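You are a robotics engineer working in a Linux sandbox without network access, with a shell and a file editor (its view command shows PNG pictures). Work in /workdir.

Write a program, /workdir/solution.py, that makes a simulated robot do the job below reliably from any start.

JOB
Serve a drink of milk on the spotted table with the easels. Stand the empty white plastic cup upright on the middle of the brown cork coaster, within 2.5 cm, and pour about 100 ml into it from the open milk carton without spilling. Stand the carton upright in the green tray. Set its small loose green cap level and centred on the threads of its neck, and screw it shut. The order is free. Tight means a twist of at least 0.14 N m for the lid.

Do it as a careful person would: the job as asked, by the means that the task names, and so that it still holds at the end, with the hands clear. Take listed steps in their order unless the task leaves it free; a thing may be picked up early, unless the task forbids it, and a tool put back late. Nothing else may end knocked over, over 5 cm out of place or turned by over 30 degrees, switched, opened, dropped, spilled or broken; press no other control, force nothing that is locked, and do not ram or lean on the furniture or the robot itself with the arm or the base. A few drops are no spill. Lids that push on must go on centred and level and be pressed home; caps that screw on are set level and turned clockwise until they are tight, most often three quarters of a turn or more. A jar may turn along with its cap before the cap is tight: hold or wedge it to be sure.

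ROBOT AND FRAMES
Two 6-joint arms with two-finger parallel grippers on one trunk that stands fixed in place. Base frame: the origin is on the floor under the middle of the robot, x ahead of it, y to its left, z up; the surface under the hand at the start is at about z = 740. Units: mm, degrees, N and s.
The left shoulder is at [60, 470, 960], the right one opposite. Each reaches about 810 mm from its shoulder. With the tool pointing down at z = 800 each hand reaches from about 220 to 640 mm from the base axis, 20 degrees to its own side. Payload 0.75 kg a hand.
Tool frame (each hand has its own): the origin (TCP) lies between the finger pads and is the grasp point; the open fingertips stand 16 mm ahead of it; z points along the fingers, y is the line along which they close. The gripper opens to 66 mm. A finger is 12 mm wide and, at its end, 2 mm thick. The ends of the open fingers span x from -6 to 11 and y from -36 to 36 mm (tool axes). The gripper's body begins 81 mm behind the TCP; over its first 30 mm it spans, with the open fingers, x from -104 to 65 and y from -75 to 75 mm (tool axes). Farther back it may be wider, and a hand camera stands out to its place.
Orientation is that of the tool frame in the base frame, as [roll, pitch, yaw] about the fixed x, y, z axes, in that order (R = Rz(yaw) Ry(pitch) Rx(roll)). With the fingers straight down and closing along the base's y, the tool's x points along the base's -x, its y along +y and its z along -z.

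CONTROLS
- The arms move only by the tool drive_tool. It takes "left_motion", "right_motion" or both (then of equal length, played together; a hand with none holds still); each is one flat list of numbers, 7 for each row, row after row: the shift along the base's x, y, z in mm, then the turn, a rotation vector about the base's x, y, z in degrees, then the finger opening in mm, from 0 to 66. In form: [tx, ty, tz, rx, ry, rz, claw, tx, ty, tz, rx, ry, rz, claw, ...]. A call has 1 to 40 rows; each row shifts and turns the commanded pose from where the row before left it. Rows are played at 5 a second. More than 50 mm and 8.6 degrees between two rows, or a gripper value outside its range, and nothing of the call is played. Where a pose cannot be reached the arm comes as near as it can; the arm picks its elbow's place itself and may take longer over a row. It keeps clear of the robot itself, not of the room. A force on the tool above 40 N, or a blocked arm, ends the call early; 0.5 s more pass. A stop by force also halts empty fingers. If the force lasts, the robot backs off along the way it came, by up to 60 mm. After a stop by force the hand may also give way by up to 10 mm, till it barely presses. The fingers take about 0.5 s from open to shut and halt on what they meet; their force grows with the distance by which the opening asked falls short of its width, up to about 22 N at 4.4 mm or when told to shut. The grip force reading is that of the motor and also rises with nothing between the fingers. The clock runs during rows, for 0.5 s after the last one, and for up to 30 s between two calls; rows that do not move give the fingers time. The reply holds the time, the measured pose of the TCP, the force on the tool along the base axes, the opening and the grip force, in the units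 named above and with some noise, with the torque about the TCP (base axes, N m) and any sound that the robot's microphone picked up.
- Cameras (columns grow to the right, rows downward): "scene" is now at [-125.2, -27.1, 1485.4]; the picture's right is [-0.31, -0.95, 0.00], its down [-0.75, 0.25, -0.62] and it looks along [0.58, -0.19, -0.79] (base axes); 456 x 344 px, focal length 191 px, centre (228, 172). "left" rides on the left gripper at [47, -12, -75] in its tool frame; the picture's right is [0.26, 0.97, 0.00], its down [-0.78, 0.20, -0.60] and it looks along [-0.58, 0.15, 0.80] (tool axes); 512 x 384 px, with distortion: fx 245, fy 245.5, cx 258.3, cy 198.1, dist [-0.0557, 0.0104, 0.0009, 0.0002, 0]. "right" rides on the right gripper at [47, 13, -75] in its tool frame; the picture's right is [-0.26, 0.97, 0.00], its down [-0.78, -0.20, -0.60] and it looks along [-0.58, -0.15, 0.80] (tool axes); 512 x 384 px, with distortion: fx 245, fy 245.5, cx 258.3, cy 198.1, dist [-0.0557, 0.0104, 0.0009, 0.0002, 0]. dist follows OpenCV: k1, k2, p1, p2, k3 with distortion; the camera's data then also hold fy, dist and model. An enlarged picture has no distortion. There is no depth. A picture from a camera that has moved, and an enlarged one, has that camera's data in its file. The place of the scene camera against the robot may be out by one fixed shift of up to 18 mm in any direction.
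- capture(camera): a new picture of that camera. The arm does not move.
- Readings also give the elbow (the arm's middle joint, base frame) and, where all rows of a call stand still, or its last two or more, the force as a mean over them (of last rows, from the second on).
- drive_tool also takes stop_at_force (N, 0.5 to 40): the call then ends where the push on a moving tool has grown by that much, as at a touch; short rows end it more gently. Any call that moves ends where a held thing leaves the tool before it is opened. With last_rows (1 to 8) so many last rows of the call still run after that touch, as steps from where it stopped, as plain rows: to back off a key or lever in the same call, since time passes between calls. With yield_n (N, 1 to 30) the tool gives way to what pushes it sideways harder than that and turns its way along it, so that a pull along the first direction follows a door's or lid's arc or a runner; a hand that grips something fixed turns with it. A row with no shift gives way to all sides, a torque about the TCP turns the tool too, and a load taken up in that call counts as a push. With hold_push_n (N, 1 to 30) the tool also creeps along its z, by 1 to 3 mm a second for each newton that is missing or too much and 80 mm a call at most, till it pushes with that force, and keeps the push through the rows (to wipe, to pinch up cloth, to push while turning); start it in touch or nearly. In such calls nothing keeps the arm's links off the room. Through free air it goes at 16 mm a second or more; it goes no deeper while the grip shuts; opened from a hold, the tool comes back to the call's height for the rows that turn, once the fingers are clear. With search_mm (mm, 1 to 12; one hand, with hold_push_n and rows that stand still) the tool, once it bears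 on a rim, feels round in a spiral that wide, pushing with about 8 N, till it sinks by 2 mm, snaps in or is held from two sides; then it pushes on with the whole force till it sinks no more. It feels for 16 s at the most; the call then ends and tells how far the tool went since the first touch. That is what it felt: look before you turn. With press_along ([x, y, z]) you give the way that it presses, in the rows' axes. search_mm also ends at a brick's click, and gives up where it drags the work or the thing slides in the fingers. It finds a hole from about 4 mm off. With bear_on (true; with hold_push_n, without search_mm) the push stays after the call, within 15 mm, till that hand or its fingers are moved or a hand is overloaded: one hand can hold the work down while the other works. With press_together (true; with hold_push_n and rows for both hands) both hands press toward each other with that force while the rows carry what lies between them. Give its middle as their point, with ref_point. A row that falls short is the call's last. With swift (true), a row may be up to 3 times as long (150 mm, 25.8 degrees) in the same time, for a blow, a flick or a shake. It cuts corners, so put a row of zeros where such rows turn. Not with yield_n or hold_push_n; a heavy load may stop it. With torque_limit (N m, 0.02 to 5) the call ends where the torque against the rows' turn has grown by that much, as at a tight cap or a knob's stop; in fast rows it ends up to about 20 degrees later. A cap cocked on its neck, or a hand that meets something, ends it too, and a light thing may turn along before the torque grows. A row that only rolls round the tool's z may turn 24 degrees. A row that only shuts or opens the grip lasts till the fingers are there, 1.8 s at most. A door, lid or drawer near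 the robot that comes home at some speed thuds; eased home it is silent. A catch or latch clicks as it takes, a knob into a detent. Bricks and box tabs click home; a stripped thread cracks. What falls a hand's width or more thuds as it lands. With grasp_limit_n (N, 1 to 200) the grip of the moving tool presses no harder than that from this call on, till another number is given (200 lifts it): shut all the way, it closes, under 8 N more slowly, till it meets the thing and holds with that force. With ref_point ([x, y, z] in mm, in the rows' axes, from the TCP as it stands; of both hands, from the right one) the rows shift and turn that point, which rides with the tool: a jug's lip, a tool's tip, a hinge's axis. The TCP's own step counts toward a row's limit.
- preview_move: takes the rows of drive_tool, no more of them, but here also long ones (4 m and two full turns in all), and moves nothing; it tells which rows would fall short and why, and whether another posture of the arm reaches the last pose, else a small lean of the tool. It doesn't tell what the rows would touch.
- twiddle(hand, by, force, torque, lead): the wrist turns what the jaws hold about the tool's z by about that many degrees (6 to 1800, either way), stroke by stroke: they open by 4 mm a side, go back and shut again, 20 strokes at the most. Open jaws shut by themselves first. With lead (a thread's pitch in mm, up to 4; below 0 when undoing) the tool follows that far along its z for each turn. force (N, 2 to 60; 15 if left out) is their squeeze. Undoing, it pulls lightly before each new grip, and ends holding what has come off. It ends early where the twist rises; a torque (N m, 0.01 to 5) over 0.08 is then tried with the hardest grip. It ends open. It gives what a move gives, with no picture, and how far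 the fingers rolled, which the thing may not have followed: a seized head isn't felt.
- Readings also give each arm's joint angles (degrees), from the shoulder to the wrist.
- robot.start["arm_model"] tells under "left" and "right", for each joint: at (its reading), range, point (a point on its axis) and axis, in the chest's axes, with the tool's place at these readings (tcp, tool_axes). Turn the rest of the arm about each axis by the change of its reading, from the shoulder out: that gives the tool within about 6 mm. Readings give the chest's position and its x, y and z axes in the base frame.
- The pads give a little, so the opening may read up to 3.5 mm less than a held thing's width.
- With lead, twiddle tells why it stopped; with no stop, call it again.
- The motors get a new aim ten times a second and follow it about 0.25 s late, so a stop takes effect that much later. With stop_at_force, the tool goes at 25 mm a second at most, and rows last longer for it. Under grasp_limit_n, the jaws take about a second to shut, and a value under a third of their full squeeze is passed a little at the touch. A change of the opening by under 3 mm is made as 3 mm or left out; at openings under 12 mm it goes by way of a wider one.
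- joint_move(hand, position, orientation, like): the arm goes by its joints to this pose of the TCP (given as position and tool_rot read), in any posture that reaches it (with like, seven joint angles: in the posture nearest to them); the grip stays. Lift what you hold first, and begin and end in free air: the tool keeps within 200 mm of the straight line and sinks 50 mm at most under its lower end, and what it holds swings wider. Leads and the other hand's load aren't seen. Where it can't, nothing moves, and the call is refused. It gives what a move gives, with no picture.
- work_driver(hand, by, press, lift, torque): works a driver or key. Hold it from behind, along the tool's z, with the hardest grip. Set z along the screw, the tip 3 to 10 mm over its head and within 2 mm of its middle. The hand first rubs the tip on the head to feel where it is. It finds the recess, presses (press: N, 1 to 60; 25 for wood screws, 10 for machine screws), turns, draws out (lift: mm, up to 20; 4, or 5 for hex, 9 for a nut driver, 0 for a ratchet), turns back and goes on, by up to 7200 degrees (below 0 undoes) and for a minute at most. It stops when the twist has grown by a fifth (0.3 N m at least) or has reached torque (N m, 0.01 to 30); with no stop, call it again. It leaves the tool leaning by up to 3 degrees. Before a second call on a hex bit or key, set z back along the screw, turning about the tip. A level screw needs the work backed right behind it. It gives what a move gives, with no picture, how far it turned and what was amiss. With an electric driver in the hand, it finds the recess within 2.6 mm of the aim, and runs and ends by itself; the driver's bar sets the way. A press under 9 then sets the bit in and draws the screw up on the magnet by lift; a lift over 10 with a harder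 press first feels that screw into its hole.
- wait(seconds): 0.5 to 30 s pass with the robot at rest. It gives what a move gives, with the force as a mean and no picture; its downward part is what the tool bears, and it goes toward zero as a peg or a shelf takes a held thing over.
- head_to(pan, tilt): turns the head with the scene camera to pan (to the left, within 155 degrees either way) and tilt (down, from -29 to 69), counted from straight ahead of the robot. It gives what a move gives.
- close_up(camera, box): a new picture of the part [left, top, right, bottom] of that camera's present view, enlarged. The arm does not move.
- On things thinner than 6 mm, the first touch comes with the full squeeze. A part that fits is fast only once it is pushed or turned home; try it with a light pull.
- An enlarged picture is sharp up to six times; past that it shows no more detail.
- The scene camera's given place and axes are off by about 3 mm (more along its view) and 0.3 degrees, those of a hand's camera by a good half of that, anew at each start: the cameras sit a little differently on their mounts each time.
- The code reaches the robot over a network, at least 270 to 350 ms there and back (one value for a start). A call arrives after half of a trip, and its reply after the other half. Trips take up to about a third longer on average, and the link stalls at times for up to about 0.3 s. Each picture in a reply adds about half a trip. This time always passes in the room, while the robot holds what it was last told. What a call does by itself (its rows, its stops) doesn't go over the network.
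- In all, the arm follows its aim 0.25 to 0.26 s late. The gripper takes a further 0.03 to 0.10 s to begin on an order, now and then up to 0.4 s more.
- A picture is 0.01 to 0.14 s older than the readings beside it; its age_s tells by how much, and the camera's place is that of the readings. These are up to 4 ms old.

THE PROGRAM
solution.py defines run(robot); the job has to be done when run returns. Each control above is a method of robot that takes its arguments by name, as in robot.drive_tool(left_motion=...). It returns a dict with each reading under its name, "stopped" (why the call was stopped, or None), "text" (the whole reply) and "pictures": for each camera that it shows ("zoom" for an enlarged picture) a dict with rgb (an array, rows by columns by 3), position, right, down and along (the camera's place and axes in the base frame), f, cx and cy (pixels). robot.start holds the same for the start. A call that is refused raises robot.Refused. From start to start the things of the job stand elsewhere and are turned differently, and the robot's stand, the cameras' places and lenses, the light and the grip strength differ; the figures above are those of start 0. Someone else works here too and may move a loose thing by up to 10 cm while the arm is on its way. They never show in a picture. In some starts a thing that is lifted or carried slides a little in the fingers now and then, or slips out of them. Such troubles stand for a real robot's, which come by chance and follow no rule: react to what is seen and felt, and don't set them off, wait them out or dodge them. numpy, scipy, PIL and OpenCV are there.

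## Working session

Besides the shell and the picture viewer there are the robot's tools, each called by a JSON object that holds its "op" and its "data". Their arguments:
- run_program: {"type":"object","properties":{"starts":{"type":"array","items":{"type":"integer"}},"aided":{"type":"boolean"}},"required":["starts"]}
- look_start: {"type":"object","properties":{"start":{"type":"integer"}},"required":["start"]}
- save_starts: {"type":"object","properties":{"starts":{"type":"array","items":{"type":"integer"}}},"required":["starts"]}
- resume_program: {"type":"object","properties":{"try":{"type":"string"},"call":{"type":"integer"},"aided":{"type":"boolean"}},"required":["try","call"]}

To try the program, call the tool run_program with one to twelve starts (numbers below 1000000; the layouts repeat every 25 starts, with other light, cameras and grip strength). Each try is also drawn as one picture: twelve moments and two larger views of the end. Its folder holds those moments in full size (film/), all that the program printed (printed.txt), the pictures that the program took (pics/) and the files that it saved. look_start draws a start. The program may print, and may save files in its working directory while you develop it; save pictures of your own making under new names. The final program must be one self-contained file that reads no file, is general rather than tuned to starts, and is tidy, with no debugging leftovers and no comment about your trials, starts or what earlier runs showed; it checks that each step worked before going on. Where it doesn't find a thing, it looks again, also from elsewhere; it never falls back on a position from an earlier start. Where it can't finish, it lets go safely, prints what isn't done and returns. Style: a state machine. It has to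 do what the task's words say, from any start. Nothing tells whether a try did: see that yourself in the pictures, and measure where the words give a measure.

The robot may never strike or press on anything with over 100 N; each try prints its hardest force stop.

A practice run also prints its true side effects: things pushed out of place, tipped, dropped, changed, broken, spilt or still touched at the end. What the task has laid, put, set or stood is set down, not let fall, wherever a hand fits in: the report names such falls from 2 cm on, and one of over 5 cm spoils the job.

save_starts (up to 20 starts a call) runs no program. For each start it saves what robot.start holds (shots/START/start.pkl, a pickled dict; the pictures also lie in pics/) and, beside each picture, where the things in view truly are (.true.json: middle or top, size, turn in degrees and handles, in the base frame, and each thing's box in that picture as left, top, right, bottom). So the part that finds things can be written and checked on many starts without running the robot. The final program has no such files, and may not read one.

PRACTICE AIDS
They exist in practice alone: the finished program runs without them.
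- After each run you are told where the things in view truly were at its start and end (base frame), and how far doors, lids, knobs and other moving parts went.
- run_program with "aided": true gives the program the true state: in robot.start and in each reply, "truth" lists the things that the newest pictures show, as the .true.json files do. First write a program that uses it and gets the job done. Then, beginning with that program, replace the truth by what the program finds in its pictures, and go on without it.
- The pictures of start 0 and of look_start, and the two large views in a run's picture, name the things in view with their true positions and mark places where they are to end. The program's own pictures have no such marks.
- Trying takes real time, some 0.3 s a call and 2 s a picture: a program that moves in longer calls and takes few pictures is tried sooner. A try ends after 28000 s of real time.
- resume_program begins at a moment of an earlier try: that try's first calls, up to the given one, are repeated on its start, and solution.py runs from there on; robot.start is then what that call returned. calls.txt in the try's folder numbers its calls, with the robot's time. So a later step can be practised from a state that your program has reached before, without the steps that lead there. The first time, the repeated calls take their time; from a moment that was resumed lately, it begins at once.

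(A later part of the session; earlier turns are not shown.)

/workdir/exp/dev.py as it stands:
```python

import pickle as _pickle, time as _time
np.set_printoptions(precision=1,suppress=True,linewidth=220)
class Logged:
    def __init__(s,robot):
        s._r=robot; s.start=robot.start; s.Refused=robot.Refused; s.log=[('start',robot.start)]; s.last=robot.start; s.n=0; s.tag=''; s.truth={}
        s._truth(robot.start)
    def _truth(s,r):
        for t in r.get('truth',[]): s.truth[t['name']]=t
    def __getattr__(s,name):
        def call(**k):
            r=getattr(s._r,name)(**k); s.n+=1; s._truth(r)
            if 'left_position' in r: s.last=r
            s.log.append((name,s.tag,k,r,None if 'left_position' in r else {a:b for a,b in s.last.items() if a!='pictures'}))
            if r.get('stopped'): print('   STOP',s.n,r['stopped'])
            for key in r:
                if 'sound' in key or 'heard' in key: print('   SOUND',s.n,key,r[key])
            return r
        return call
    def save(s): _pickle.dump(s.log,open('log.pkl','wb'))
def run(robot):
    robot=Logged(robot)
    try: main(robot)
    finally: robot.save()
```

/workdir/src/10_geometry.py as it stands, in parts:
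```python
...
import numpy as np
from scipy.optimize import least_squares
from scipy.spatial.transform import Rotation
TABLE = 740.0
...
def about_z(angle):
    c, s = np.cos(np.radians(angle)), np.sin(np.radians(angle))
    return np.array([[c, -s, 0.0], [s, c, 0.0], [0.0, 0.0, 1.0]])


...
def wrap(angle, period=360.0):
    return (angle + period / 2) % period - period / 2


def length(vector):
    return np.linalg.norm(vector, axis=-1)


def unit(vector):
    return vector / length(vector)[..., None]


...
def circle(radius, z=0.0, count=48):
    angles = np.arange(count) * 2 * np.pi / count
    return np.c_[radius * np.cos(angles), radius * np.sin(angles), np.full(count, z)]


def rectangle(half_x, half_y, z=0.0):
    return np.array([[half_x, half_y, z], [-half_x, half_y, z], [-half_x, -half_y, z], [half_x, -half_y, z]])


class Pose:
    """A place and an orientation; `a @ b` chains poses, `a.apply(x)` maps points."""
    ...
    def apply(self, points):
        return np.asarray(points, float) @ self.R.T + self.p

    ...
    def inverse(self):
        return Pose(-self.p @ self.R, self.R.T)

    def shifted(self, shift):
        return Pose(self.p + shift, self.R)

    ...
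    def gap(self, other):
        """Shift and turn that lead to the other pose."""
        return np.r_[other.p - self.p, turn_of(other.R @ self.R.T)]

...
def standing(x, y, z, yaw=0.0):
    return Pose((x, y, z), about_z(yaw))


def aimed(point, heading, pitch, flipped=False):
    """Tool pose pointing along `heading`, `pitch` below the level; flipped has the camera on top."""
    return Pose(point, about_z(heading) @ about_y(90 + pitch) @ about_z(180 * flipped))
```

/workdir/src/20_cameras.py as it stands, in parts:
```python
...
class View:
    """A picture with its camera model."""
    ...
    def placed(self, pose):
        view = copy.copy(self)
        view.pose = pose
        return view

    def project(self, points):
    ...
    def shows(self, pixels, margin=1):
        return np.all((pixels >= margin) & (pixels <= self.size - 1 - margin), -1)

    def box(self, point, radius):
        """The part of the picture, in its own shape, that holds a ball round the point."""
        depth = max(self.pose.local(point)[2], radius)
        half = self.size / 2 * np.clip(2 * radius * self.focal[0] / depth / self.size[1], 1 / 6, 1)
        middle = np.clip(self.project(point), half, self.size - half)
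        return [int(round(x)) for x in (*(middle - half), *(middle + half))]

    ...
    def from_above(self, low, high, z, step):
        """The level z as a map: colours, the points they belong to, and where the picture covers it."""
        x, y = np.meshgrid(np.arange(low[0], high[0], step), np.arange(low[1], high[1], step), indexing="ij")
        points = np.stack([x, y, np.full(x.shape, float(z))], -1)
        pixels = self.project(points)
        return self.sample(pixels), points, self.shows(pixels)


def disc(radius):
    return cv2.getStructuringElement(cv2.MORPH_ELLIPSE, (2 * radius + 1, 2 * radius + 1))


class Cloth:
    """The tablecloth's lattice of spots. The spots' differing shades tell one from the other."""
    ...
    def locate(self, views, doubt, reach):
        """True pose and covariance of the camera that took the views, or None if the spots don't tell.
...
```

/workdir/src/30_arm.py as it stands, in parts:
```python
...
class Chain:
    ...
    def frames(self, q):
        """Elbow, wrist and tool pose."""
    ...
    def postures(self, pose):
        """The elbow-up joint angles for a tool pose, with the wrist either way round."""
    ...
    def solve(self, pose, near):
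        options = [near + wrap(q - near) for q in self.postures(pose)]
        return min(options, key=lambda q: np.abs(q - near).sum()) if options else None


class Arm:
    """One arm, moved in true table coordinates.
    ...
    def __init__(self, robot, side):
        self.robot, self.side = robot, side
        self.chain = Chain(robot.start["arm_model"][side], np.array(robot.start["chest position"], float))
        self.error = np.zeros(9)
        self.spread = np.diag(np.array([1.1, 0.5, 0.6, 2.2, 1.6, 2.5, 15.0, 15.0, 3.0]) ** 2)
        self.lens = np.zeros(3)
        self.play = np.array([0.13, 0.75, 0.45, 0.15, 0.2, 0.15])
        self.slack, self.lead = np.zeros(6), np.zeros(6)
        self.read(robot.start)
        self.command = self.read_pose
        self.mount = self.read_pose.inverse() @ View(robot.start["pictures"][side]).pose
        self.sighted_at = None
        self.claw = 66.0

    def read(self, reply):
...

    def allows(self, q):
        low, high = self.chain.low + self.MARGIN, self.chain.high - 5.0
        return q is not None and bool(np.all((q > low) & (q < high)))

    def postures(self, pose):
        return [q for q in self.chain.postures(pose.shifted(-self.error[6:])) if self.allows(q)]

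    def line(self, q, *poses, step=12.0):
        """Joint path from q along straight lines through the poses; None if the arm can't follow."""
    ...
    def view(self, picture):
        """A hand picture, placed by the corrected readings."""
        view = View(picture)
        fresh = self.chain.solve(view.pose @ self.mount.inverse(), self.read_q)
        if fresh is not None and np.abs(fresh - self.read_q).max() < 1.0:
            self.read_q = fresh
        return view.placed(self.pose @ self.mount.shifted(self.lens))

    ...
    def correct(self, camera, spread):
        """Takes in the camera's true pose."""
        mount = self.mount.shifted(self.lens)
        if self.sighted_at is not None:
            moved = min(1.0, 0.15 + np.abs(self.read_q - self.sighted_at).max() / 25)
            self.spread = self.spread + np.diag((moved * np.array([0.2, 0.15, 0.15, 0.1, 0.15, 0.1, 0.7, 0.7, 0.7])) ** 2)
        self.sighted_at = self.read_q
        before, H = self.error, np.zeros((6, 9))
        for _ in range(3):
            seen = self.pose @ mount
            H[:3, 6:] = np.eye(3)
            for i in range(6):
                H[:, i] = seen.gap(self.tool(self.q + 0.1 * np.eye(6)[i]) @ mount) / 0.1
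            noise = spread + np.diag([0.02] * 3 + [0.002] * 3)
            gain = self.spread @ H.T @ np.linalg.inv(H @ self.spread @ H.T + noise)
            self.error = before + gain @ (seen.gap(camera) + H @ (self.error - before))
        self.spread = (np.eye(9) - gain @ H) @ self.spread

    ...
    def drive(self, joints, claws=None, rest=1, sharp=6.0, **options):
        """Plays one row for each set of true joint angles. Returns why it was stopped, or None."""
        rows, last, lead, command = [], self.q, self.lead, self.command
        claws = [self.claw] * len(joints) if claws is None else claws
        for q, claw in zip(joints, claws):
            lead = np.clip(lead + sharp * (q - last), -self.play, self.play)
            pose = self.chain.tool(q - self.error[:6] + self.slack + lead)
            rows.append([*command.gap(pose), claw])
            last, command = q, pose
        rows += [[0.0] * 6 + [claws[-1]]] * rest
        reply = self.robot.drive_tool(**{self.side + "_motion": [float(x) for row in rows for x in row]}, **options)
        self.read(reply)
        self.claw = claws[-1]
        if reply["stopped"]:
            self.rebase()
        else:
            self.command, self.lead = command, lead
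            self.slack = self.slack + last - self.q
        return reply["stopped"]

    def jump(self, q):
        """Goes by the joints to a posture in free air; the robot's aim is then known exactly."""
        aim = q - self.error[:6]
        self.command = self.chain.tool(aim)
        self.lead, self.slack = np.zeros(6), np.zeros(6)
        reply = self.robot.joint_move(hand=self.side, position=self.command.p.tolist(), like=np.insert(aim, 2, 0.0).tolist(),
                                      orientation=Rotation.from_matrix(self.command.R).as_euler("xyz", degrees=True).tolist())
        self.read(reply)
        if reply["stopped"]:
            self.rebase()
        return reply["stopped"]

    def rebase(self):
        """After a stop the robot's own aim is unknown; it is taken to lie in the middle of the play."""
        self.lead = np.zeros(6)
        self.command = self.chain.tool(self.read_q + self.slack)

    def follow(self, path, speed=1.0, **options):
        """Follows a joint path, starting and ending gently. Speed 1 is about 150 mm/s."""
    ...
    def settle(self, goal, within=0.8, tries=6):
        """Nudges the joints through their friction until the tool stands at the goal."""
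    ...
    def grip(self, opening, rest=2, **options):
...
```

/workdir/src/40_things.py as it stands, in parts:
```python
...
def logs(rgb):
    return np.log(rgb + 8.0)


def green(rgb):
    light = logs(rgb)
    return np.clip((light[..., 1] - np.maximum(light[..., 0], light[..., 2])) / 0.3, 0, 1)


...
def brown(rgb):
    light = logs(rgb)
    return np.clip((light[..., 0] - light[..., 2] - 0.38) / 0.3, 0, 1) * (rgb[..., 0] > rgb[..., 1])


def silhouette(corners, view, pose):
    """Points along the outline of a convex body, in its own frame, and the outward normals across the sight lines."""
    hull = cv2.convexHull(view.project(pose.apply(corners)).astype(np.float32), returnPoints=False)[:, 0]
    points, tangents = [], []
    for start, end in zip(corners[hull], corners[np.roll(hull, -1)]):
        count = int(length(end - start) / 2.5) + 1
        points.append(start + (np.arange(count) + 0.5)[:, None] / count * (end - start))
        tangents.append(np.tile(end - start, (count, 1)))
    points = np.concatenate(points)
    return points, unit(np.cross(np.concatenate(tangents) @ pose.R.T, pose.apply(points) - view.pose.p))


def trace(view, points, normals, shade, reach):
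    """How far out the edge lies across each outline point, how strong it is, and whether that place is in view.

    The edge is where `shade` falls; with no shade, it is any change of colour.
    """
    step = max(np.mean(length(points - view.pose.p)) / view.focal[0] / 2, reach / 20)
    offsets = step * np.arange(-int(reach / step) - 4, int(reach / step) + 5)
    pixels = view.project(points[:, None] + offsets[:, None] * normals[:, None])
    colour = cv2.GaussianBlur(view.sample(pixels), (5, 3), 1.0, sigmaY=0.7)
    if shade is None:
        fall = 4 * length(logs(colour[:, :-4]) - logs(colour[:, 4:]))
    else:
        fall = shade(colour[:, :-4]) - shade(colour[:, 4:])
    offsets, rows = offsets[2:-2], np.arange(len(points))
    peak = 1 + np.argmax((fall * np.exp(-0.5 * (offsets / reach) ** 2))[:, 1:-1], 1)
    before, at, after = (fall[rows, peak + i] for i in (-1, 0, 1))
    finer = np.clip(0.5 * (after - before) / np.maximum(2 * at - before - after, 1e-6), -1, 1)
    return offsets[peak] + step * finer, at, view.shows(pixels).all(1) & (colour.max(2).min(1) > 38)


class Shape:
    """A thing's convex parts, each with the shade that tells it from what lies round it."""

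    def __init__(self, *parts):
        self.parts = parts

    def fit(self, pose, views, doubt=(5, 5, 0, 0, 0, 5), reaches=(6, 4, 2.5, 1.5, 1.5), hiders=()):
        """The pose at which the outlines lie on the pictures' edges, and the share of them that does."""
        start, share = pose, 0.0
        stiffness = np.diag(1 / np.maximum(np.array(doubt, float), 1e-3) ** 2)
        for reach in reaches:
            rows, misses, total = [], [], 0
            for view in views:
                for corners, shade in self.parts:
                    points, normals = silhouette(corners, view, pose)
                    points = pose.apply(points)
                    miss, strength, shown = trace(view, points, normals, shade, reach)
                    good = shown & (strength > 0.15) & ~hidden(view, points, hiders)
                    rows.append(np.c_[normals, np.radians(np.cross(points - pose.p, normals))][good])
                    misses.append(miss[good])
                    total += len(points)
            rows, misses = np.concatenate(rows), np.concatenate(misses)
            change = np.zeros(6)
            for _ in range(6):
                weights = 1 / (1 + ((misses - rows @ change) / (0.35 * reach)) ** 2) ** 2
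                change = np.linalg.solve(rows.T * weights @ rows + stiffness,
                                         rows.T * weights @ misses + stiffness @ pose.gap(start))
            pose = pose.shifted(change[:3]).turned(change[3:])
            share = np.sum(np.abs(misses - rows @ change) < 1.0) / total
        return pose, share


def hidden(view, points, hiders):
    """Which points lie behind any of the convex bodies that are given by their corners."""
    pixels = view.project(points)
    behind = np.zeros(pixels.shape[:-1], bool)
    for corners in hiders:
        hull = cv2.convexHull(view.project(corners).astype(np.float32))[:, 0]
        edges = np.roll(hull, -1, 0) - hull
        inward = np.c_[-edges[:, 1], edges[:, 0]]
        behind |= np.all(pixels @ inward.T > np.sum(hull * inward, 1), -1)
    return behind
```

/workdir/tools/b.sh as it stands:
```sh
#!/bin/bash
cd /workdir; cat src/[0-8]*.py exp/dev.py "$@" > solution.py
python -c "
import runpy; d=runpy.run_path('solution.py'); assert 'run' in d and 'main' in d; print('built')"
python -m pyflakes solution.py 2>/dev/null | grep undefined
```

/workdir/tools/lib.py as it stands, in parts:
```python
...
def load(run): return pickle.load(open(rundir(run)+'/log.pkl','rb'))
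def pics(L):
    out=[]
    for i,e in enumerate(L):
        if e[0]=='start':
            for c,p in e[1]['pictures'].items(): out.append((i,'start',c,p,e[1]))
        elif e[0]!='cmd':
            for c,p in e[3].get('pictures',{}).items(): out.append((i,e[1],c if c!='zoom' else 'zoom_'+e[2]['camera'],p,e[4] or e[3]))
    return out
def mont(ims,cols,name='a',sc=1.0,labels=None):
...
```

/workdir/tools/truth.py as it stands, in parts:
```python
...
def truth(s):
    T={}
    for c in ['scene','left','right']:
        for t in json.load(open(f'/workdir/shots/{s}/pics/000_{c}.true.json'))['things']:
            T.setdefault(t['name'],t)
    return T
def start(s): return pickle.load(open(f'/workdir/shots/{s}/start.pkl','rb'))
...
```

View /workdir/view/a.png

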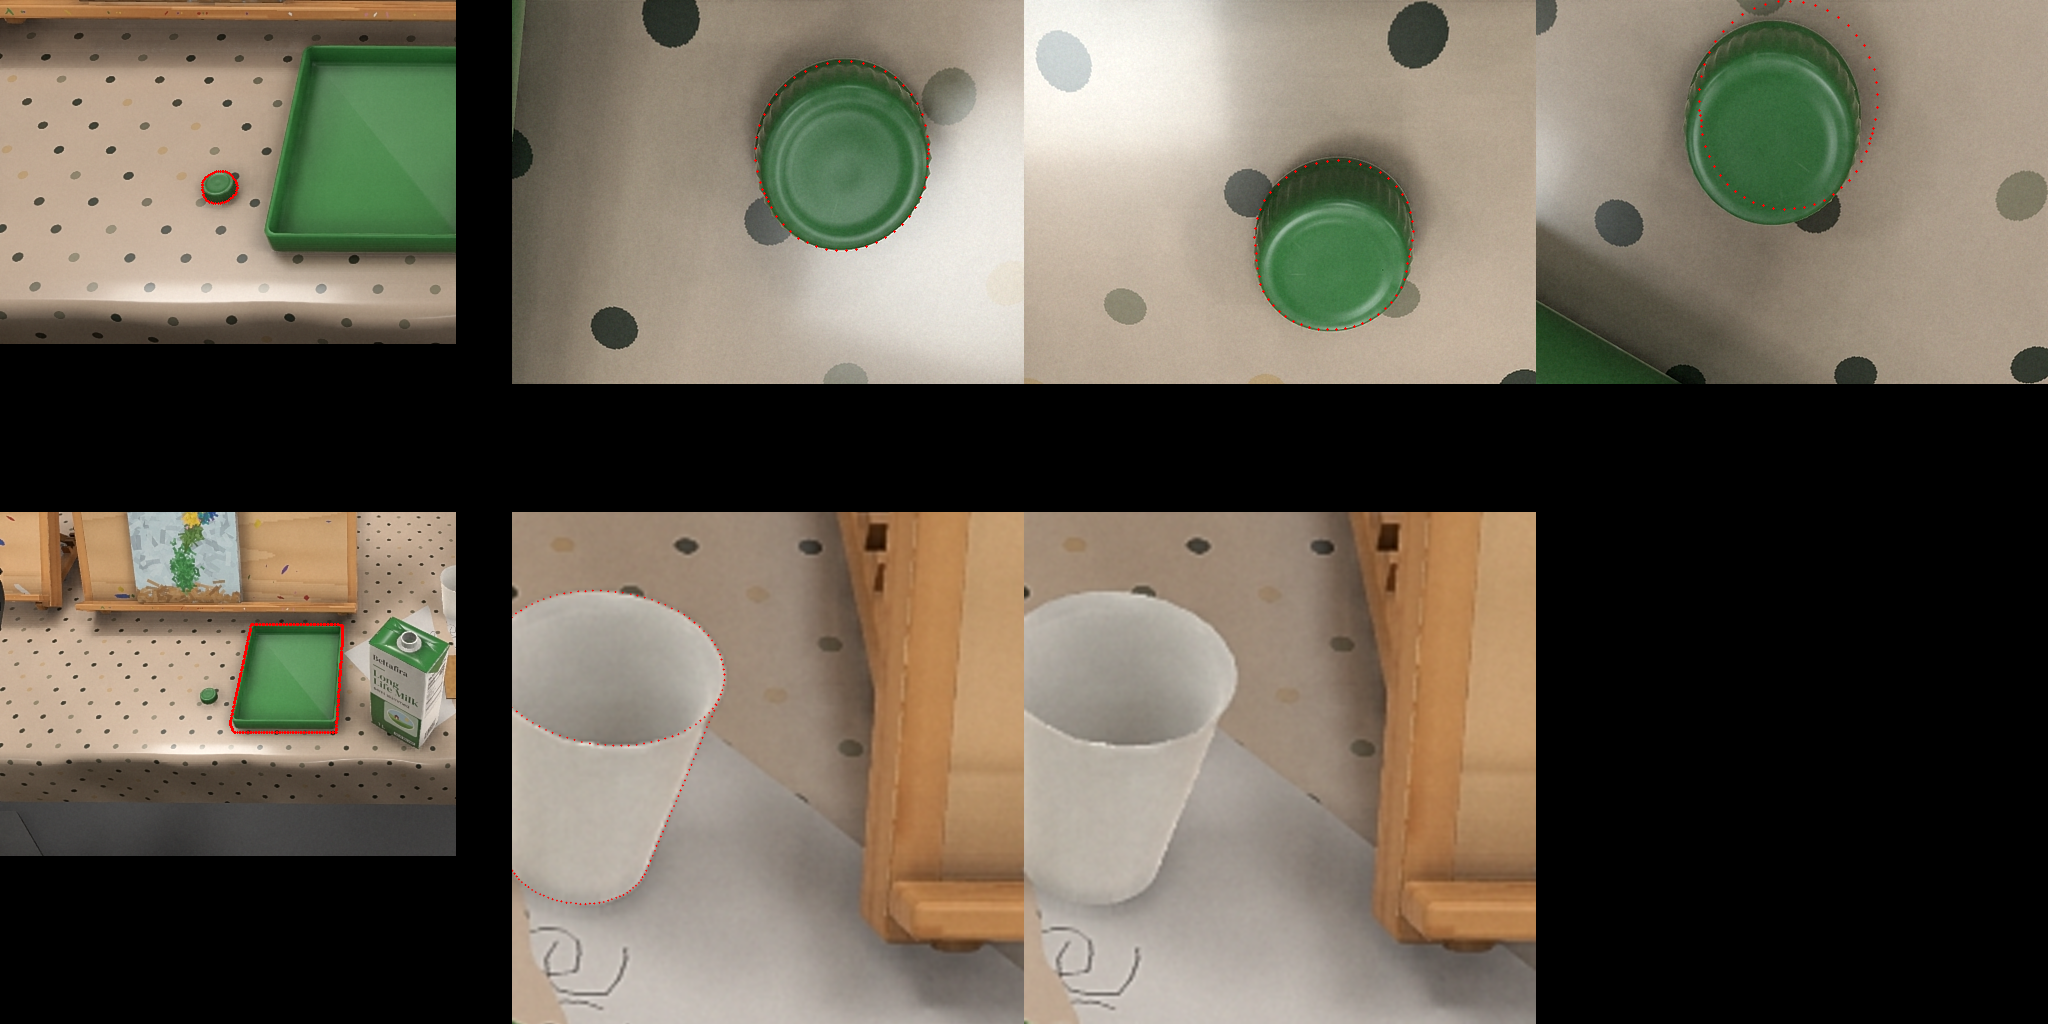

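```bash
cd /workdir && python - <<'EOF'
s=open('src/40_things.py').read()
a=s.index('class Shape:'); b=s.index('def hidden(')
shape=s[a:b]; hid=s[b:]; head=s[:a]
new=head+hid+'''

def plan_view(views, z, hiders=(), step=2.0):
    """The work area at one level, seen from above: colours, their points, and where anything is known."""
    maps = [view.from_above((160, -520), (760, 520), z, step) for view in views]
    colour, points, known = np.zeros_like(maps[0][0]), maps[0][1], np.zeros_like(maps[0][2])
    for view, (part, _, covered) in zip(views, maps):
        covered = covered & ~hidden(view, points, hiders) & ((part.max(-1) > 75) | (green(part) > 0.5) | ~known)
        colour[covered] = part[covered]
        known |= covered
    return colour, points, known & ((colour.max(-1) > 75) | (green(colour) > 0.5))


'''+shape+'''class Kind(Shape):
    """A thing that stands on the table: its outlines, its box, and its look from above at one level."""

    def __init__(self, name, parts, size, level, round_=False, hole=0.0):
        super().__init__(*parts)
        self.name, self.level, self.round, self.hole = name, level, round_, hole
        self.half = np.array(size, float) / 2

    def corners(self, pose, margin=0.0):
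        half_x, half_y, half_z = self.half + margin
        return pose.apply(np.r_[rectangle(half_x, half_y), rectangle(half_x, half_y, 2 * half_z - margin)])

    def scores(self, colour, known, yaw):
        """How well the plan view, at each place, has the thing's colour inside its outline and not outside."""
        reach = int(length(self.half[:2]) / 2) + 8
        x, y = np.moveaxis(2.0 * np.moveaxis(np.mgrid[-reach:reach + 1, -reach:reach + 1], 0, -1) @ about_z(yaw)[:2, :2], -1, 0)
        radius = np.hypot(x, y)
        out = radius - self.half[0] if self.round else np.maximum(abs(x) - self.half[0], abs(y) - self.half[1])
        shade = self.parts[0][1]
        if shade is None:
            return rim_scores(colour, known, abs(out) < 1.5, np.arctan2(y, x))
        zones = [((out < -1) & (radius >= 1.4 * self.hole), 1.0), ((out > 3) & (out < 13), -1.0), (radius < self.hole, -0.6)]
        zones = [(zone, weight) for zone, weight in zones if zone.any()]
        kernel = sum(weight * zone / zone.sum() for zone, weight in zones) / sum(abs(weight) for _, weight in zones)
        return cv2.filter2D((2 * shade(colour) - 1) * known, -1, kernel, borderType=cv2.BORDER_CONSTANT)

    def search(self, views, hiders=(), base=TABLE):
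        """The best fitting pose anywhere in the views and the share of its outline that is seen, or None."""
        colour, points, known = plan_view(views, base + self.level, hiders)
        yaws = [0] if self.round else np.arange(0, 180, 7.5)
        scores = np.array([self.scores(colour, known, yaw) for yaw in yaws])
        best, found = scores.max(0), []
        for _ in range(3):
            row, col = np.unravel_index(np.argmax(best), best.shape)
            if best[row, col] < 0.3:
                break
            guess = standing(*points[row, col, :2], base, yaws[np.argmax(scores[:, row, col])])
            showing = [view for view in views if view.shows(view.project(points[row, col]), -30)]
            pose, share = self.fit(guess, showing, hiders=hiders)
            found.append((best[row, col] + share, pose, share))
            best[max(row - 15, 0):row + 16, max(col - 15, 0):col + 16] = 0
        return max(found, key=lambda option: option[0])[1:] if found else None


def rim_scores(colour, known, ring, angles):
    """How well the plan view's edges, at each place, run along a ring."""
    light = cv2.GaussianBlur(logs(colour), (0, 0), 0.7)
    slope = cv2.Sobel(light, -1, 0, 1) + 1j * cv2.Sobel(light, -1, 1, 0)
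    edge = (slope ** 2).sum(-1) / ((abs(slope) ** 2).sum(-1) + 0.02) * cv2.erode(known.astype(np.uint8), disc(2))
    return sum(cv2.filter2D(part, -1, ring * wave(2 * angles) / ring.sum(), borderType=cv2.BORDER_CONSTANT)
               for part, wave in ((edge.real.astype(np.float32), np.cos), (edge.imag.astype(np.float32), np.sin)))


NECK_TOP, NECK_RADIUS, CARTON_TOP = 203.5, 10.7, 192.0
CUP_HEIGHT, CUP_RADIUS, CUP_FOOT = 83.0, 35.0, 22.8
CAP_HEIGHT, TRAY_FLOOR, COASTER_HEIGHT = 11.0, 4.0, 4.0

NECK = np.r_[circle(16.2, CARTON_TOP + 0.8), circle(NECK_RADIUS, NECK_TOP)]
CARTON = Kind("carton", [(rectangle(44.7, 29.2, CARTON_TOP), green), (NECK, pale)], (90, 61, CARTON_TOP), CARTON_TOP, hole=13.0)
CUP = Kind("cup", [(circle(CUP_RADIUS, CUP_HEIGHT), None), (np.r_[circle(CUP_RADIUS, CUP_HEIGHT), circle(CUP_FOOT)], None)],
           (70, 70, CUP_HEIGHT), CUP_HEIGHT, round_=True)
COASTER = Kind("coaster", [(np.r_[rectangle(44.7, 44.7), rectangle(44.7, 44.7, COASTER_HEIGHT)], brown)], (90, 90, 4), 3.0)
TRAY = Kind("tray", [(np.r_[rectangle(100, 80), rectangle(100, 80, 25)], green)], (204, 160, 25), 13.0)
CAP = Kind("cap", [(np.r_[circle(13.7, 0.7), circle(13.4, 8.5), circle(12.3, CAP_HEIGHT - 0.5)], green)], (28, 28, CAP_HEIGHT), 6.0, round_=True)


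def find_easels(views, hiders=()):
    """The front and the two ends of each easel's ledge, as (x, least y, most y)."""
    colour, points, known = plan_view(views, TABLE + 35, hiders)
    wood = ((brown(colour) > 0.4) & known).astype(np.uint8)
    wood = cv2.morphologyEx(wood, cv2.MORPH_CLOSE, np.ones((1, 5), np.uint8))
    bars = cv2.morphologyEx(wood, cv2.MORPH_OPEN, np.ones((3, 70), np.uint8))
    count, labels = cv2.connectedComponents(bars)
    ledges = []
    for label in range(1, count):
        front = np.argmax((labels == label).any(1))
        band = (labels[front:front + 12] == label).any(0)
        runs, _ = ndimage.label(band | ~known[front:front + 12].any(0))
        ends = points[front, np.isin(runs, runs[band]), 1][[0, -1]]
        ledges.append((points[front, 0, 0], *ends))
    return [(x, low, high) for x, low, high in ledges
            if not any(other[0] < x and other[1] < (low + high) / 2 < other[2] for other in ledges)]
'''
open('src/40_things.py','w').write(new)
g=open('src/10_geometry.py').read()
g=g.replace("from scipy.optimize","from scipy import ndimage\nfrom scipy.optimize")
open('src/10_geometry.py','w').write(g)
EOF
cat > tools/t9.py <<'EOF'
exec(open('/workdir/tools/lib.py').read())
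NAMES=dict(carton='long life milk carton',cup='plastic cup',coaster='cork coaster back',tray='finished work tray',cap='lid')
for run in sys.argv[1:]:
    L=load(run); P=pics(L); sc=[e for e in L if e[0]=='cmd' and e[1]=='scene'][0]
    T={}
    for e in L[:12]:
        if e[0]!='cmd':
            for t in e[-1 if e[0]=='start' else 3].get('truth',[]): T[t['name']]=t
    tiles=[View(p[3]).placed(Pose(*sc[3])) for p in P if p[1]=='survey'][:2]; hiders=[]
    for k in (CARTON,CUP,TRAY,COASTER,CAP):
        t=time.time(); o=k.search(tiles,hiders)
        if o is None: print(k.name,'none'); continue
        print(run,k.name,o[0].p[:2]-T[NAMES[k.name]]['centre'][:2],round(wrap(o[0].yaw-T[NAMES[k.name]]['yaw'],90),1),round(o[1],2),round(time.time()-t,2))
        if k is CARTON: hiders.append(k.corners(o[0],1))
    print(np.array(find_easels(tiles,hiders)),np.array(T['lid']['centre'][:2])-[300,170])
EOF
python tools/t9.py 008 010
```

```text
008 carton [-9.03 10.3 ] -0.5 0.92 0.41
008 cup [-6.57  9.05] -8.1 0.63 0.23
008 tray [-8.35 10.07] 0.1 0.46 0.42
008 coaster [-8.04 10.22] 1.5 0.24 0.39
008 cap [-9.66  8.81] 0.0 0.43 0.14
[[ 522. -520. -214.]
 [ 550.   46.  518.]] [100. 100.]
010 carton [-6.34 -2.23] -0.2 0.99 0.35
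010 cup [-17.92 612.49] -17.3 0.36 0.19
010 tray [-2.83 -2.58] 0.0 0.39 0.41
010 coaster [-6.97 -2.98] 0.4 0.7 0.38
010 cap [-7.04 -3.18] 0.1 0.57 0.14
[[ 422. -520. -320.]
 [ 452.  -66.  432.]
 [ 666.  388.  518.]] [0. 0.]
```

```bash
cd /workdir && cat > tools/t10.py <<'EOF'
exec(open('/workdir/tools/lib.py').read())
sys.path.insert(0,'/workdir/tools'); from truth import *
class Fake:
    def __init__(s,st): s.start=st
ims=[]
for side in('left','right'):
  for s in (0,1,2,3,4):
    st=start(s); a=Arm(Fake(st),side); v=View(st['pictures'][side]).placed(a.mount); print(side,a.mount.p,v.focal,a.opening)
    c,p,cov=v.from_above((-25,-55),(35,55),16,0.25); c=255*(c/255)**0.55
    for k in range(20,440,40): c[::4,k]=(255,0,0)
    for k in range(20,240,40): c[k,::4]=(255,0,0)
    ims.append(c)
mont(ims,4,'a',1)
EOF
python tools/t10.py
```

```text
left [ 47.33 -12.47 -76.13] [245.  245.5] 65.9
left [ 47.14 -12.52 -75.8 ] [245.  245.5] 65.9
left [ 47.03 -12.6  -76.01] [245.  245.5] 66.0
left [ 47.48 -12.74 -76.03] [245.  245.5] 66.0
left [ 47.16 -12.44 -75.5 ] [245.  245.5] 66.0
right [ 47.51  12.98 -75.94] [245.  245.5] 65.9
right [ 47.03  11.6  -76.2 ] [245.  245.5] 65.9
right [ 46.44  12.85 -75.99] [245.  245.5] 66.0
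right [ 48.04  12.25 -75.87] [245.  245.5] 66.0
right [ 46.87  12.26 -75.71] [245.  245.5] 66.0
```

View /workdir/view/a.png

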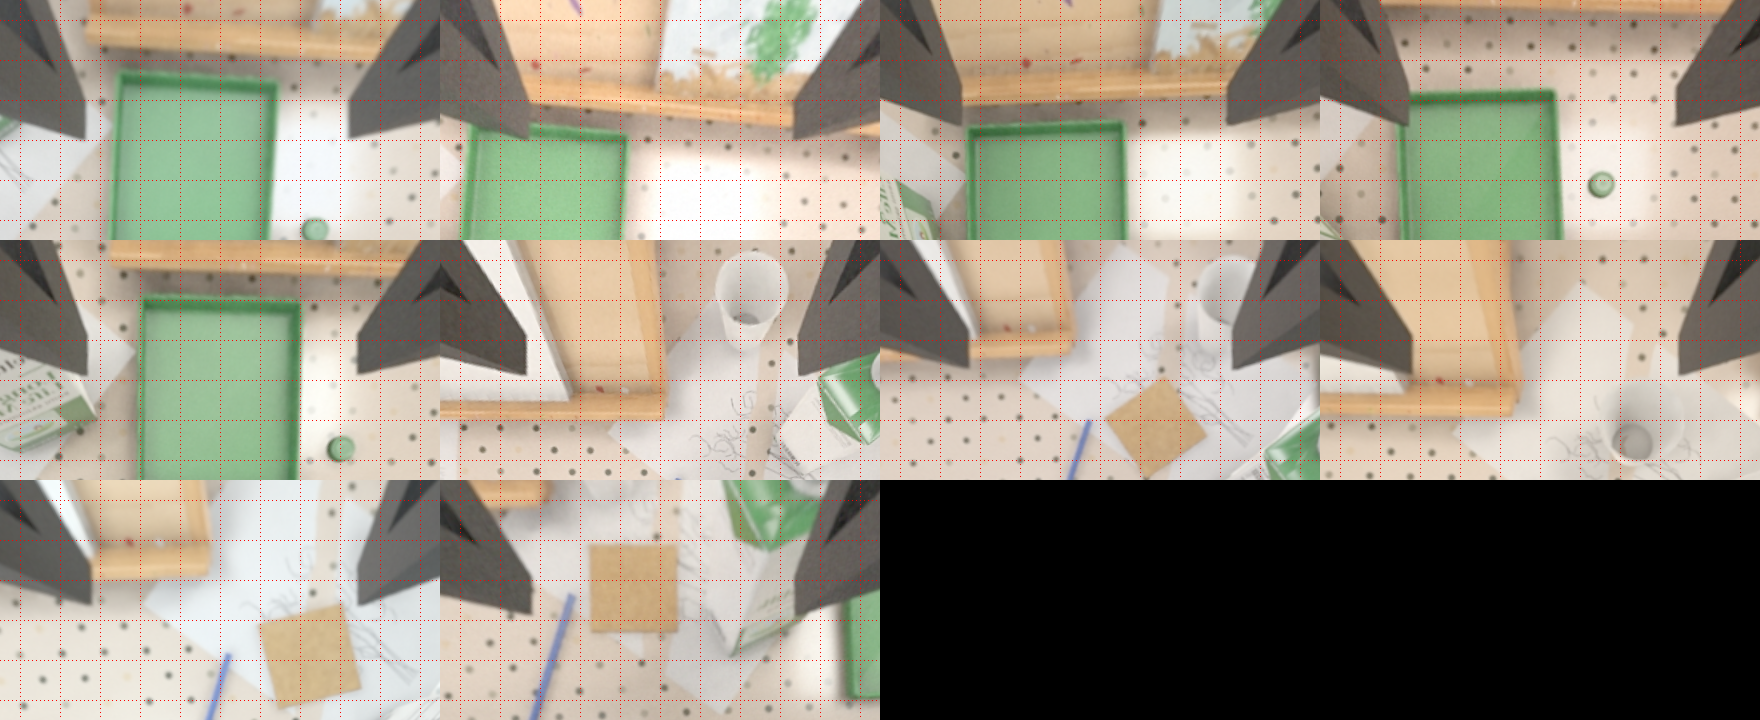

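```bash
cd /workdir && python - <<'EOF'
s=open('src/40_things.py').read()
s=s.replace('''def silhouette(''','''def black(rgb):
    return np.clip((110 - rgb.max(-1)) / 60, 0, 1)


def silhouette(''')
s=s.replace("view.shows(pixels).all(1) & (colour.max(2).min(1) > 38)","view.shows(pixels).all(1) & ((colour.max(2).min(1) > 38) | (shade is black))")
s=s.replace("return np.clip((110 - rgb.max(-1)) / 60, 0, 1)","return -rgb.max(-1) / 150")
open('src/40_things.py','w').write(s)
EOF
cat > tools/t11.py <<'EOF'
exec(open('/workdir/tools/lib.py').read())
sys.path.insert(0,'/workdir/tools'); from truth import *
class Fake:
    def __init__(s,st): s.start=st
VS=[]
for s in range(25):
  st=start(s)
  for side in('left','right'):
    a=Arm(Fake(st),side); VS.append(View(st['pictures'][side]).placed(a.mount))
def make(x):
    return Shape(*[(np.array([[x[0],s*x[2],16],[x[1],s*x[2],16],[x[3],s*x[4],-4],[x[5],s*x[6],-4]]),black) for s in(1,-1)])
x=np.array([-1.5,8.5,33,13,45,-9,34.]); 
for it in range(5):
    sh=make(x); poses=[sh.fit(Pose(),[v],(3,3,3,0,0,0),(5,3,2,1,1)) for v in VS]
    off=np.array([p.p for p,_ in poses]); print(x,'mean',off[::2].mean(0),off[1::2].mean(0),'std',off.std(0),'share',np.percentile([s for _,s in poses],[0,10,50]))
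    obs=[]
    for v,(p,_) in zip(VS,poses):
        for k,(c,shd) in enumerate(sh.parts):
            for (i,j) in ((0,1),(1,2),(0,3)):
                t=np.linspace(.15,.85,8)[:,None]; pts=p.apply(c[i]+t*(c[j]-c[i])); n=unit(np.cross(c[j]-c[i],pts-v.pose.p)); n*=np.sign(n@(pts[0]-p.apply(c.mean(0))))[:,None]
                m,st_,ok=trace(v,pts,n,black,1.5); g=st_>.15
                obs.append((k,i,j,t[g],n[g],(pts+m[:,None]*n-(p.p-off.mean(0)))[g]))
    def f(x):
        sh=make(x); return np.concatenate([np.sum((sh.parts[k][0][i]+t*(sh.parts[k][0][j]-sh.parts[k][0][i])-q)*n,1) for k,i,j,t,n,q in obs])
    o=least_squares(f,x,loss='cauchy',f_scale=.3); x=o.x; print('   res',np.median(np.abs(o.fun)))
print(off.round(1)[:16].tolist())
EOF
python tools/t11.py
```

```text
[-1.5  8.5 33.  13.  45.  -9.  34. ] mean [-0.06  0.05 -0.44] [ 0.03 -0.14 -0.7 ] std [1.37 0.94 1.23] share [0.6  0.65 0.69]
   res 0.09414408661477244
[-1.65  8.62 33.13 11.83 45.45 -8.07 34.68] mean [-0.06 -0.    0.15] [ 0.   -0.17 -0.07] std [1.46 0.97 1.28] share [0.56 0.69 0.72]
   res 0.07897049828805841
[-1.7   8.69 33.11 11.49 46.46 -8.34 34.8 ] mean [-0.04  0.01  0.08] [ 0.03 -0.19 -0.16] std [1.47 0.97 1.3 ] share [0.56 0.69 0.72]
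   res 0.0768865520157471
[-1.71  8.7  33.11 11.48 46.45 -8.47 34.87] mean [-0.03  0.02  0.08] [ 0.04 -0.19 -0.17] std [1.47 0.97 1.3 ] share [0.56 0.69 0.72]
   res 0.07724162538373507
[-1.71  8.7  33.11 11.46 46.52 -8.54 34.9 ] mean [-0.03  0.02  0.08] [ 0.04 -0.2  -0.17] std [1.47 0.97 1.3 ] share [0.56 0.69 0.72]
   res 0.07640290109928863
[[1.0, -0.8, 0.9], [1.3, 0.7, -1.8], [1.5, 0.2, 0.4], [-1.5, -0.0, 0.8], [-2.0, -1.4, 0.2], [0.4, 1.3, -0.1], [-1.6, 0.5, -0.3], [-2.0, 1.0, -0.1], [0.8, 0.2, -1.3], [0.0, 0.5, 1.0], [-1.2, -0.2, -0.2], [3.0, -1.3, 0.3], [-1.3, -0.6, -0.4], [-0.1, -1.2, 0.5], [-0.0, -0.6, 0.6], [-1.0, -0.6, 0.9]]
```

```bash
cd /workdir && python - <<'EOF'
exec(open('/workdir/tools/lib.py').read())
class Fake:
    def __init__(s,st): s.start=st
for run in('008','007','006'):
  try: L=load(run)
  except Exception as e: print(run,e); continue
  A={s:Arm(Fake(L[0][1]),s) for s in('left','right')}
  for e in L:
    if e[0]=='cmd' and e[1]=='slack':
        q,sl,pl=e[3]; c=A[e[2]].chain; el,wr,t=c.frames(q); u=unit((wr-c.shoulder)*[1,1,0])
        print(run,e[2][0],q.round(0),'reach el,wr,tool',np.round([(p-c.shoulder)@u for p in(el,wr,t.p)]),'slack',sl,'play',pl)
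EOF
```

```text
008 l [ 30.  24. 106.  -0.  50.  30.] reach el,wr,tool [179. 408. 408.] slack [-0.02 -1.18 -0.26 -0.06  0.01  0.22] play [0.13 1.05 0.45 0.13 0.22 0.17]
008 l [ 39.  29. 101. -22.  59. 122.] reach el,wr,tool [196. 426. 404.] slack [ 0.07 -1.08 -0.44 -0.21  0.36  0.24] play [0.13 1.05 0.45 0.13 0.22 0.17]
008 l [ 27.  21. 112.  10.  40. -50.] reach el,wr,tool [164. 383. 407.] slack [-0.11 -1.17 -0.27  0.1   0.03 -0.13] play [0.13 1.05 0.45 0.13 0.22 0.17]
008 l [30. 10. 81.  0. 90. 30.] reach el,wr,tool [108. 408. 408.] slack [ 0.04 -1.21 -0.19  0.   -0.24  0.17] play [0.13 1.05 0.45 0.13 0.22 0.17]
008 l [ 23. -30. 114.   0.  96.  23.] reach el,wr,tool [-101.  197.  199.] slack [-0.01 -0.25 -0.26  0.05 -0.05  0.17] play [0.05 0.75 0.53 0.05 0.15 0.07]
008 r [ 55.  35.  45.  -0. 100.  55.] reach el,wr,tool [221. 517. 518.] slack [-0.05 -1.58 -0.37  0.04  0.02  0.06] play [0.13 1.05 0.4  0.05 0.1  0.13]
008 r [52. 17. 79.  3. 65. -8.] reach el,wr,tool [145. 444. 510.] slack [-0.01 -1.44 -0.57  0.09 -0.12  0.1 ] play [0.18 1.03 0.25 0.07 0.05 0.07]
008 r [ 42.  16.  89.  40.  58. -75.] reach el,wr,tool [142. 431. 498.] slack [ 0.13 -1.18 -0.58  0.24 -0.03  0.5 ] play [0.07 1.12 0.27 0.1  0.05 0.1 ]
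008 r [ 58.  32.  53. -10.  95.  87.] reach el,wr,tool [210. 509. 510.] slack [ 0.09 -1.46 -0.54 -0.06  0.11  0.03] play [0.08 1.12 0.27 0.12 0.05 0.16]
008 r [ 64.  11.  54. -11. 115.  90.] reach el,wr,tool [118. 390. 387.] slack [ 0.02 -0.86 -0.57 -0.12  0.13 -0.14] play [0.06 0.91 0.33 0.06 0.12 0.16]
008 r [ 25.  -9. 112.   0.  77.  25.] reach el,wr,tool [ 11. 303. 304.] slack [ 0.13 -0.79 -0.17 -0.09  0.23  0.32] play [0.12 0.88 0.38 0.12 0.25 0.18]
008 r [ 25.  -9. 112.   0.  77.  25.] reach el,wr,tool [ 11. 303. 303.] slack [ 0.12 -0.74 -0.27 -0.14  0.22  0.23] play [0.12 0.88 0.38 0.12 0.25 0.18]
008 r [ 25.  -9. 112.  -0.  77. -20.] reach el,wr,tool [ 11. 303. 304.] slack [ 0.09 -0.81 -0.24  0.06 -0.04  0.16] play [0.12 0.96 0.33 0.17 0.3  0.18]
008 r [ 25.  -9. 112.  -0.  77. -65.] reach el,wr,tool [ 12. 304. 304.] slack [-0.02 -0.88 -0.41  0.11  0.15  0.22] play [0.07 0.79 0.44 0.07 0.2  0.12]
008 r [ 25.  -9. 112.   0.  77.  70.] reach el,wr,tool [ 12. 304. 304.] slack [ 0.21 -0.8  -0.19 -0.1  -0.14  0.23] play [0.07 0.89 0.54 0.08 0.28 0.13]
008 r [ 25.  -9. 112.   0.  77. 115.] reach el,wr,tool [ 13. 306. 304.] slack [ 0.14 -0.85 -0.44 -0.12 -0.24  0.15] play [0.05 0.91 0.37 0.09 0.31 0.14]
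008 r [ 25.  -9. 112.   0.  77.  25.] reach el,wr,tool [ 11. 303. 304.] slack [ 0.24 -0.58 -0.28 -0.12 -0.26  0.41] play [0.09 0.79 0.38 0.09 0.21 0.15]
008 r [ 11. -22. 129.  28.  56. -62.] reach el,wr,tool [-57. 229. 293.] slack [ 0.37 -0.6  -0.12 -0.09 -0.6   0.47] play [0.29 0.7  0.49 0.32 0.28 0.34]
008 r [  -8.   -1.  123.   56.   87. -127.] reach el,wr,tool [ 56. 308. 256.] slack [ 0.27 -0.91 -0.04  0.18 -0.03  0.17] play [0.29 0.74 0.49 0.32 0.28 0.34]
008 r [ -8.  -1. 123.  55.  87. -82.] reach el,wr,tool [ 57. 309. 256.] slack [ 0.05 -0.94  0.15  0.45 -0.22 -0.18] play [0.13 0.77 0.46 0.29 0.09 0.18]
008 r [ -8.  -1. 124.  56.  87. -37.] reach el,wr,tool [ 56. 308. 255.] slack [ 0.14 -1.   -0.07  0.17 -0.14 -0.1 ] play [0.1  0.86 0.49 0.24 0.15 0.18]
008 r [  -8.   -1.  123.   56.   87. -126.] reach el,wr,tool [ 54. 308. 256.] slack [ 0.07 -0.63  0.1   0.53  0.07 -0.23] play [0.11 0.82 0.6  0.05 0.21 0.09]
```

```bash
cd /workdir && git init -q 2>/dev/null; mv src/40_things.py src/25_things.py; python - <<'EOF'
s=open('src/25_things.py').read()
s=s.replace('''

def find_easels''','''FINGERS = Shape(*[(np.array([[-1.7, 33.1, 16], [8.7, 33.1, 16], [11.5, 46.5, -4], [-8.5, 34.9, -4]]) * (1, side, 1), black)
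                  for side in (1, -1)])


def find_easels''').replace("round_=True)\n\nFINGERS","round_=True)\nFINGERS")
s=s.replace('''            rows, misses, total = [], [], 0
''','''            rows, misses, grains, total = [], [], [], 0
''').replace('''                    misses.append(miss[good])
''','''                    misses.append(miss[good])
                    grains.append(np.maximum(length(points[good] - view.pose.p) / view.focal[0], 1.0))
''').replace('''            rows, misses = np.concatenate(rows), np.concatenate(misses)
''','''            rows, misses, grains = map(np.concatenate, (rows, misses, grains))
''').replace("(0.35 * reach)) ** 2) ** 2","(0.35 * reach * grains)) ** 2) ** 2").replace("@ change) < 1.0) / total","@ change) < 0.8 * grains) / total")
s=s.replace('''    step = max(np.mean(length(points - view.pose.p)) / view.focal[0] / 2, reach / 20)
''','''    pixel = np.mean(length(points - view.pose.p)) / view.focal[0]
    reach = max(reach, 1.5 * pixel)
    step = max(pixel / 2, reach / 20)
''')
open('src/25_things.py','w').write(s)
a=open('src/30_arm.py').read()
a=a.replace("        self.lens = np.zeros(3)\n","").replace("self.mount.shifted(self.lens)","self.mount").replace("        mount = self.mount\n","").replace("@ mount","@ self.mount")
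a=a.replace('''        self.mount = self.read_pose.inverse() @ View(robot.start["pictures"][side]).pose
''','''        view = View(robot.start["pictures"][side])
        self.mount = self.given_mount = self.read_pose.inverse() @ view.pose
        fingers, share = FINGERS.fit(Pose(), [view.placed(self.mount)], (3, 3, 3, 0, 0, 0), (5, 3, 2, 1, 1))
        if share > 0.4:
            self.mount = self.mount.shifted(-fingers.p)
''').replace("view.pose @ self.mount.inverse()","view.pose @ self.given_mount.inverse()")
a=a.replace('''    def allows(self, q):''','''    def sag(self, q):
        """By how much the command has to lead each joint against the arm's weight."""
        elbow, _, tool = self.chain.frames(q)
        outward = about_z(self.chain.sense * q[0])[:, 0]
        return self.slack + [0, -0.0028 * (tool.p - self.chain.shoulder) @ outward, -0.0012 * (tool.p - elbow) @ outward, 0, 0, 0]

    def allows(self, q):''')
a=a.replace("q - self.error[:6] + self.slack + lead","q - self.error[:6] + self.sag(q) + lead").replace("self.chain.tool(self.read_q + self.slack)","self.chain.tool(self.read_q + self.sag(self.q))")
a=a.replace('''        aim = q - self.error[:6]
        self.command = self.chain.tool(aim)
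        self.lead, self.slack = np.zeros(6), np.zeros(6)
''','''        self.lead, self.slack = np.zeros(6), np.zeros(6)
        aim = q - self.error[:6] + self.sag(q)
        self.command = self.chain.tool(aim)
''').replace("[0.13, 0.75, 0.45, 0.15, 0.2, 0.15]","[0.12, 0.95, 0.42, 0.12, 0.2, 0.15]")
open('src/30_arm.py','w').write(a)
EOF
cat > exp/x.py <<'EOF'
NAMES=dict(carton='long life milk carton',cup='plastic cup',coaster='cork coaster back',tray='finished work tray',cap='lid')
class X:
    def __init__(s,robot):
        s.r=robot; s.L,s.R=Arm(robot,'left'),Arm(robot,'right'); s.cloth=Cloth(); s.at={}
        s.cloth.locate([View(robot.start['pictures']['scene'])],1.0,14)
        for a in (s.L,s.R): print('first',a.sight(robot.start['pictures'][a.side],s.cloth),a.error)
        for a,p in ((s.L,(230,400,1080)),(s.R,(250,-560,1080))): a.jump(a.chain.solve(aimed(p,0,90),a.q))
        robot.head_to(pan=0,tilt=50); s.scene=View(robot.capture(camera='scene')['pictures']['scene'])
        robot.tag='survey'; tiles=[s.zoom((430,y,740),250) for y in (260,-260)]
        pose,_=s.cloth.locate(tiles,1.,17); s.scene=s.scene.placed(pose); robot.log.append(('cmd','scene',None,(pose.p,pose.R)))
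        tiles=[t.placed(pose) for t in tiles]; hiders=[]
        for k in (CARTON,CUP,TRAY,COASTER,CAP):
            o=k.search(tiles,hiders); s.at[k.name]=o[0]; s.refit(k,hiders)
            if k is CARTON: hiders=[k.corners(o[0],1)]
    def zoom(s,p,r): return View(s.r.close_up(camera='scene',box=s.scene.box(np.array(p,float),r))['pictures']['zoom']).placed(s.scene.pose)
    def refit(s,k,hiders=(),**kw):
        s.r.tag=k.name; p,sh=k.fit(s.at[k.name],[s.zoom(s.at[k.name].apply([0,0,k.level]),length(k.half[:2]))],hiders=hiders,**kw); s.at[k.name]=p
        t=s.r.truth.get(NAMES[k.name]); print('see',k.name,p.p,round(p.yaw,1),round(p.tilt,1),round(sh,2),'true',t and (t['centre'],t['yaw'],t['tilt']))
        return p
    def go(s,a,*poses,within=1.0,speed=1,**o):
        path=a.line(a.q,*poses)
        if path is None: print('NO PATH'); raise SystemExit
        st=a.follow(path,speed,**o); g0=a.pose.gap(poses[-1]); n=s.r.n
        if not st: a.settle(poses[-1],within)
        print(s.r.n,'go',g0[:3],s.r.n-n,a.pose.gap(poses[-1]),'F',a.force,'open',a.opening,'slack',a.slack)
    def sight(s,a):
        s.r.tag='cal'; p=a.pose; pic=s.r.capture(camera=a.side)['pictures'][a.side]; ok=a.sight(pic,s.cloth); print('   sight',ok,p.gap(a.pose)); v=a.view(pic)
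        s.r.log.append(('cmd','sight',a.side,(a.pose.p,a.pose.R,v.pose.p,v.pose.R))); return v
    def shot(s,p,r=150,tag='shot'):
        s.r.tag=tag; v=s.zoom(p,r); t=s.r.truth[NAMES['carton']]; print('   carton',{k:v for k,v in t.items() if k not in('name','size')}); return v
EOF
cat > exp/e5.py <<'EOF'
def main(robot):
    x=X(robot); L,R=x.L,x.R
    c=x.at['carton']; yaw=wrap(c.yaw-60,180)+60
    g=aimed(c.apply([0,0,165])-15*about_z(yaw)[:,0],yaw,70,True)
    up=g.shifted([0,0,75])
    x.go(R,aimed(R.pose.p+[0,100,0],yaw-120,80,False),within=5) if False else None
    qs=R.postures(up); print(np.array(qs)); R.jump(min(qs,key=lambda q:np.abs(q-R.q).sum()))
    x.go(R,up); v=x.sight(R); p,sh=CARTON.fit(c,[v]); print('hand sees',c.gap(p),sh)
    x.go(R,up,within=.6); x.go(R,g,speed=.4,within=.8); x.sight(R); x.shot(c.apply([0,0,150]))
    print('grip',R.grip(0),robot.last['right_grip_force']); x.shot(c.apply([0,0,150]))
    x.go(R,g.shifted([0,0,40]),speed=.4,within=2); x.sight(R); x.shot(c.apply([0,0,150]))
    held=g.inverse()@c
    t=x.at['tray']; dest=standing(t.p[0]-10,t.p[1]-15,744,c.yaw+(75-yaw))
    x.go(R,dest.shifted([0,0,40])@held.inverse(),speed=.6,within=2); x.sight(R); x.shot(dest.apply([0,0,150]))
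    x.go(R,dest.shifted([0,0,-1])@held.inverse(),speed=.3,within=3); x.shot(dest.apply([0,0,150]))
    print('open',R.grip(66)); x.go(R,R.pose.shifted([0,0,70]),speed=.5,within=4)
    x.go(R,R.pose.shifted([-80,-150,30]),within=4)
    x.at['carton']=dest; x.refit(CARTON)
EOF
tools/b.sh exp/x.py exp/e5.py
```

```text
built
```

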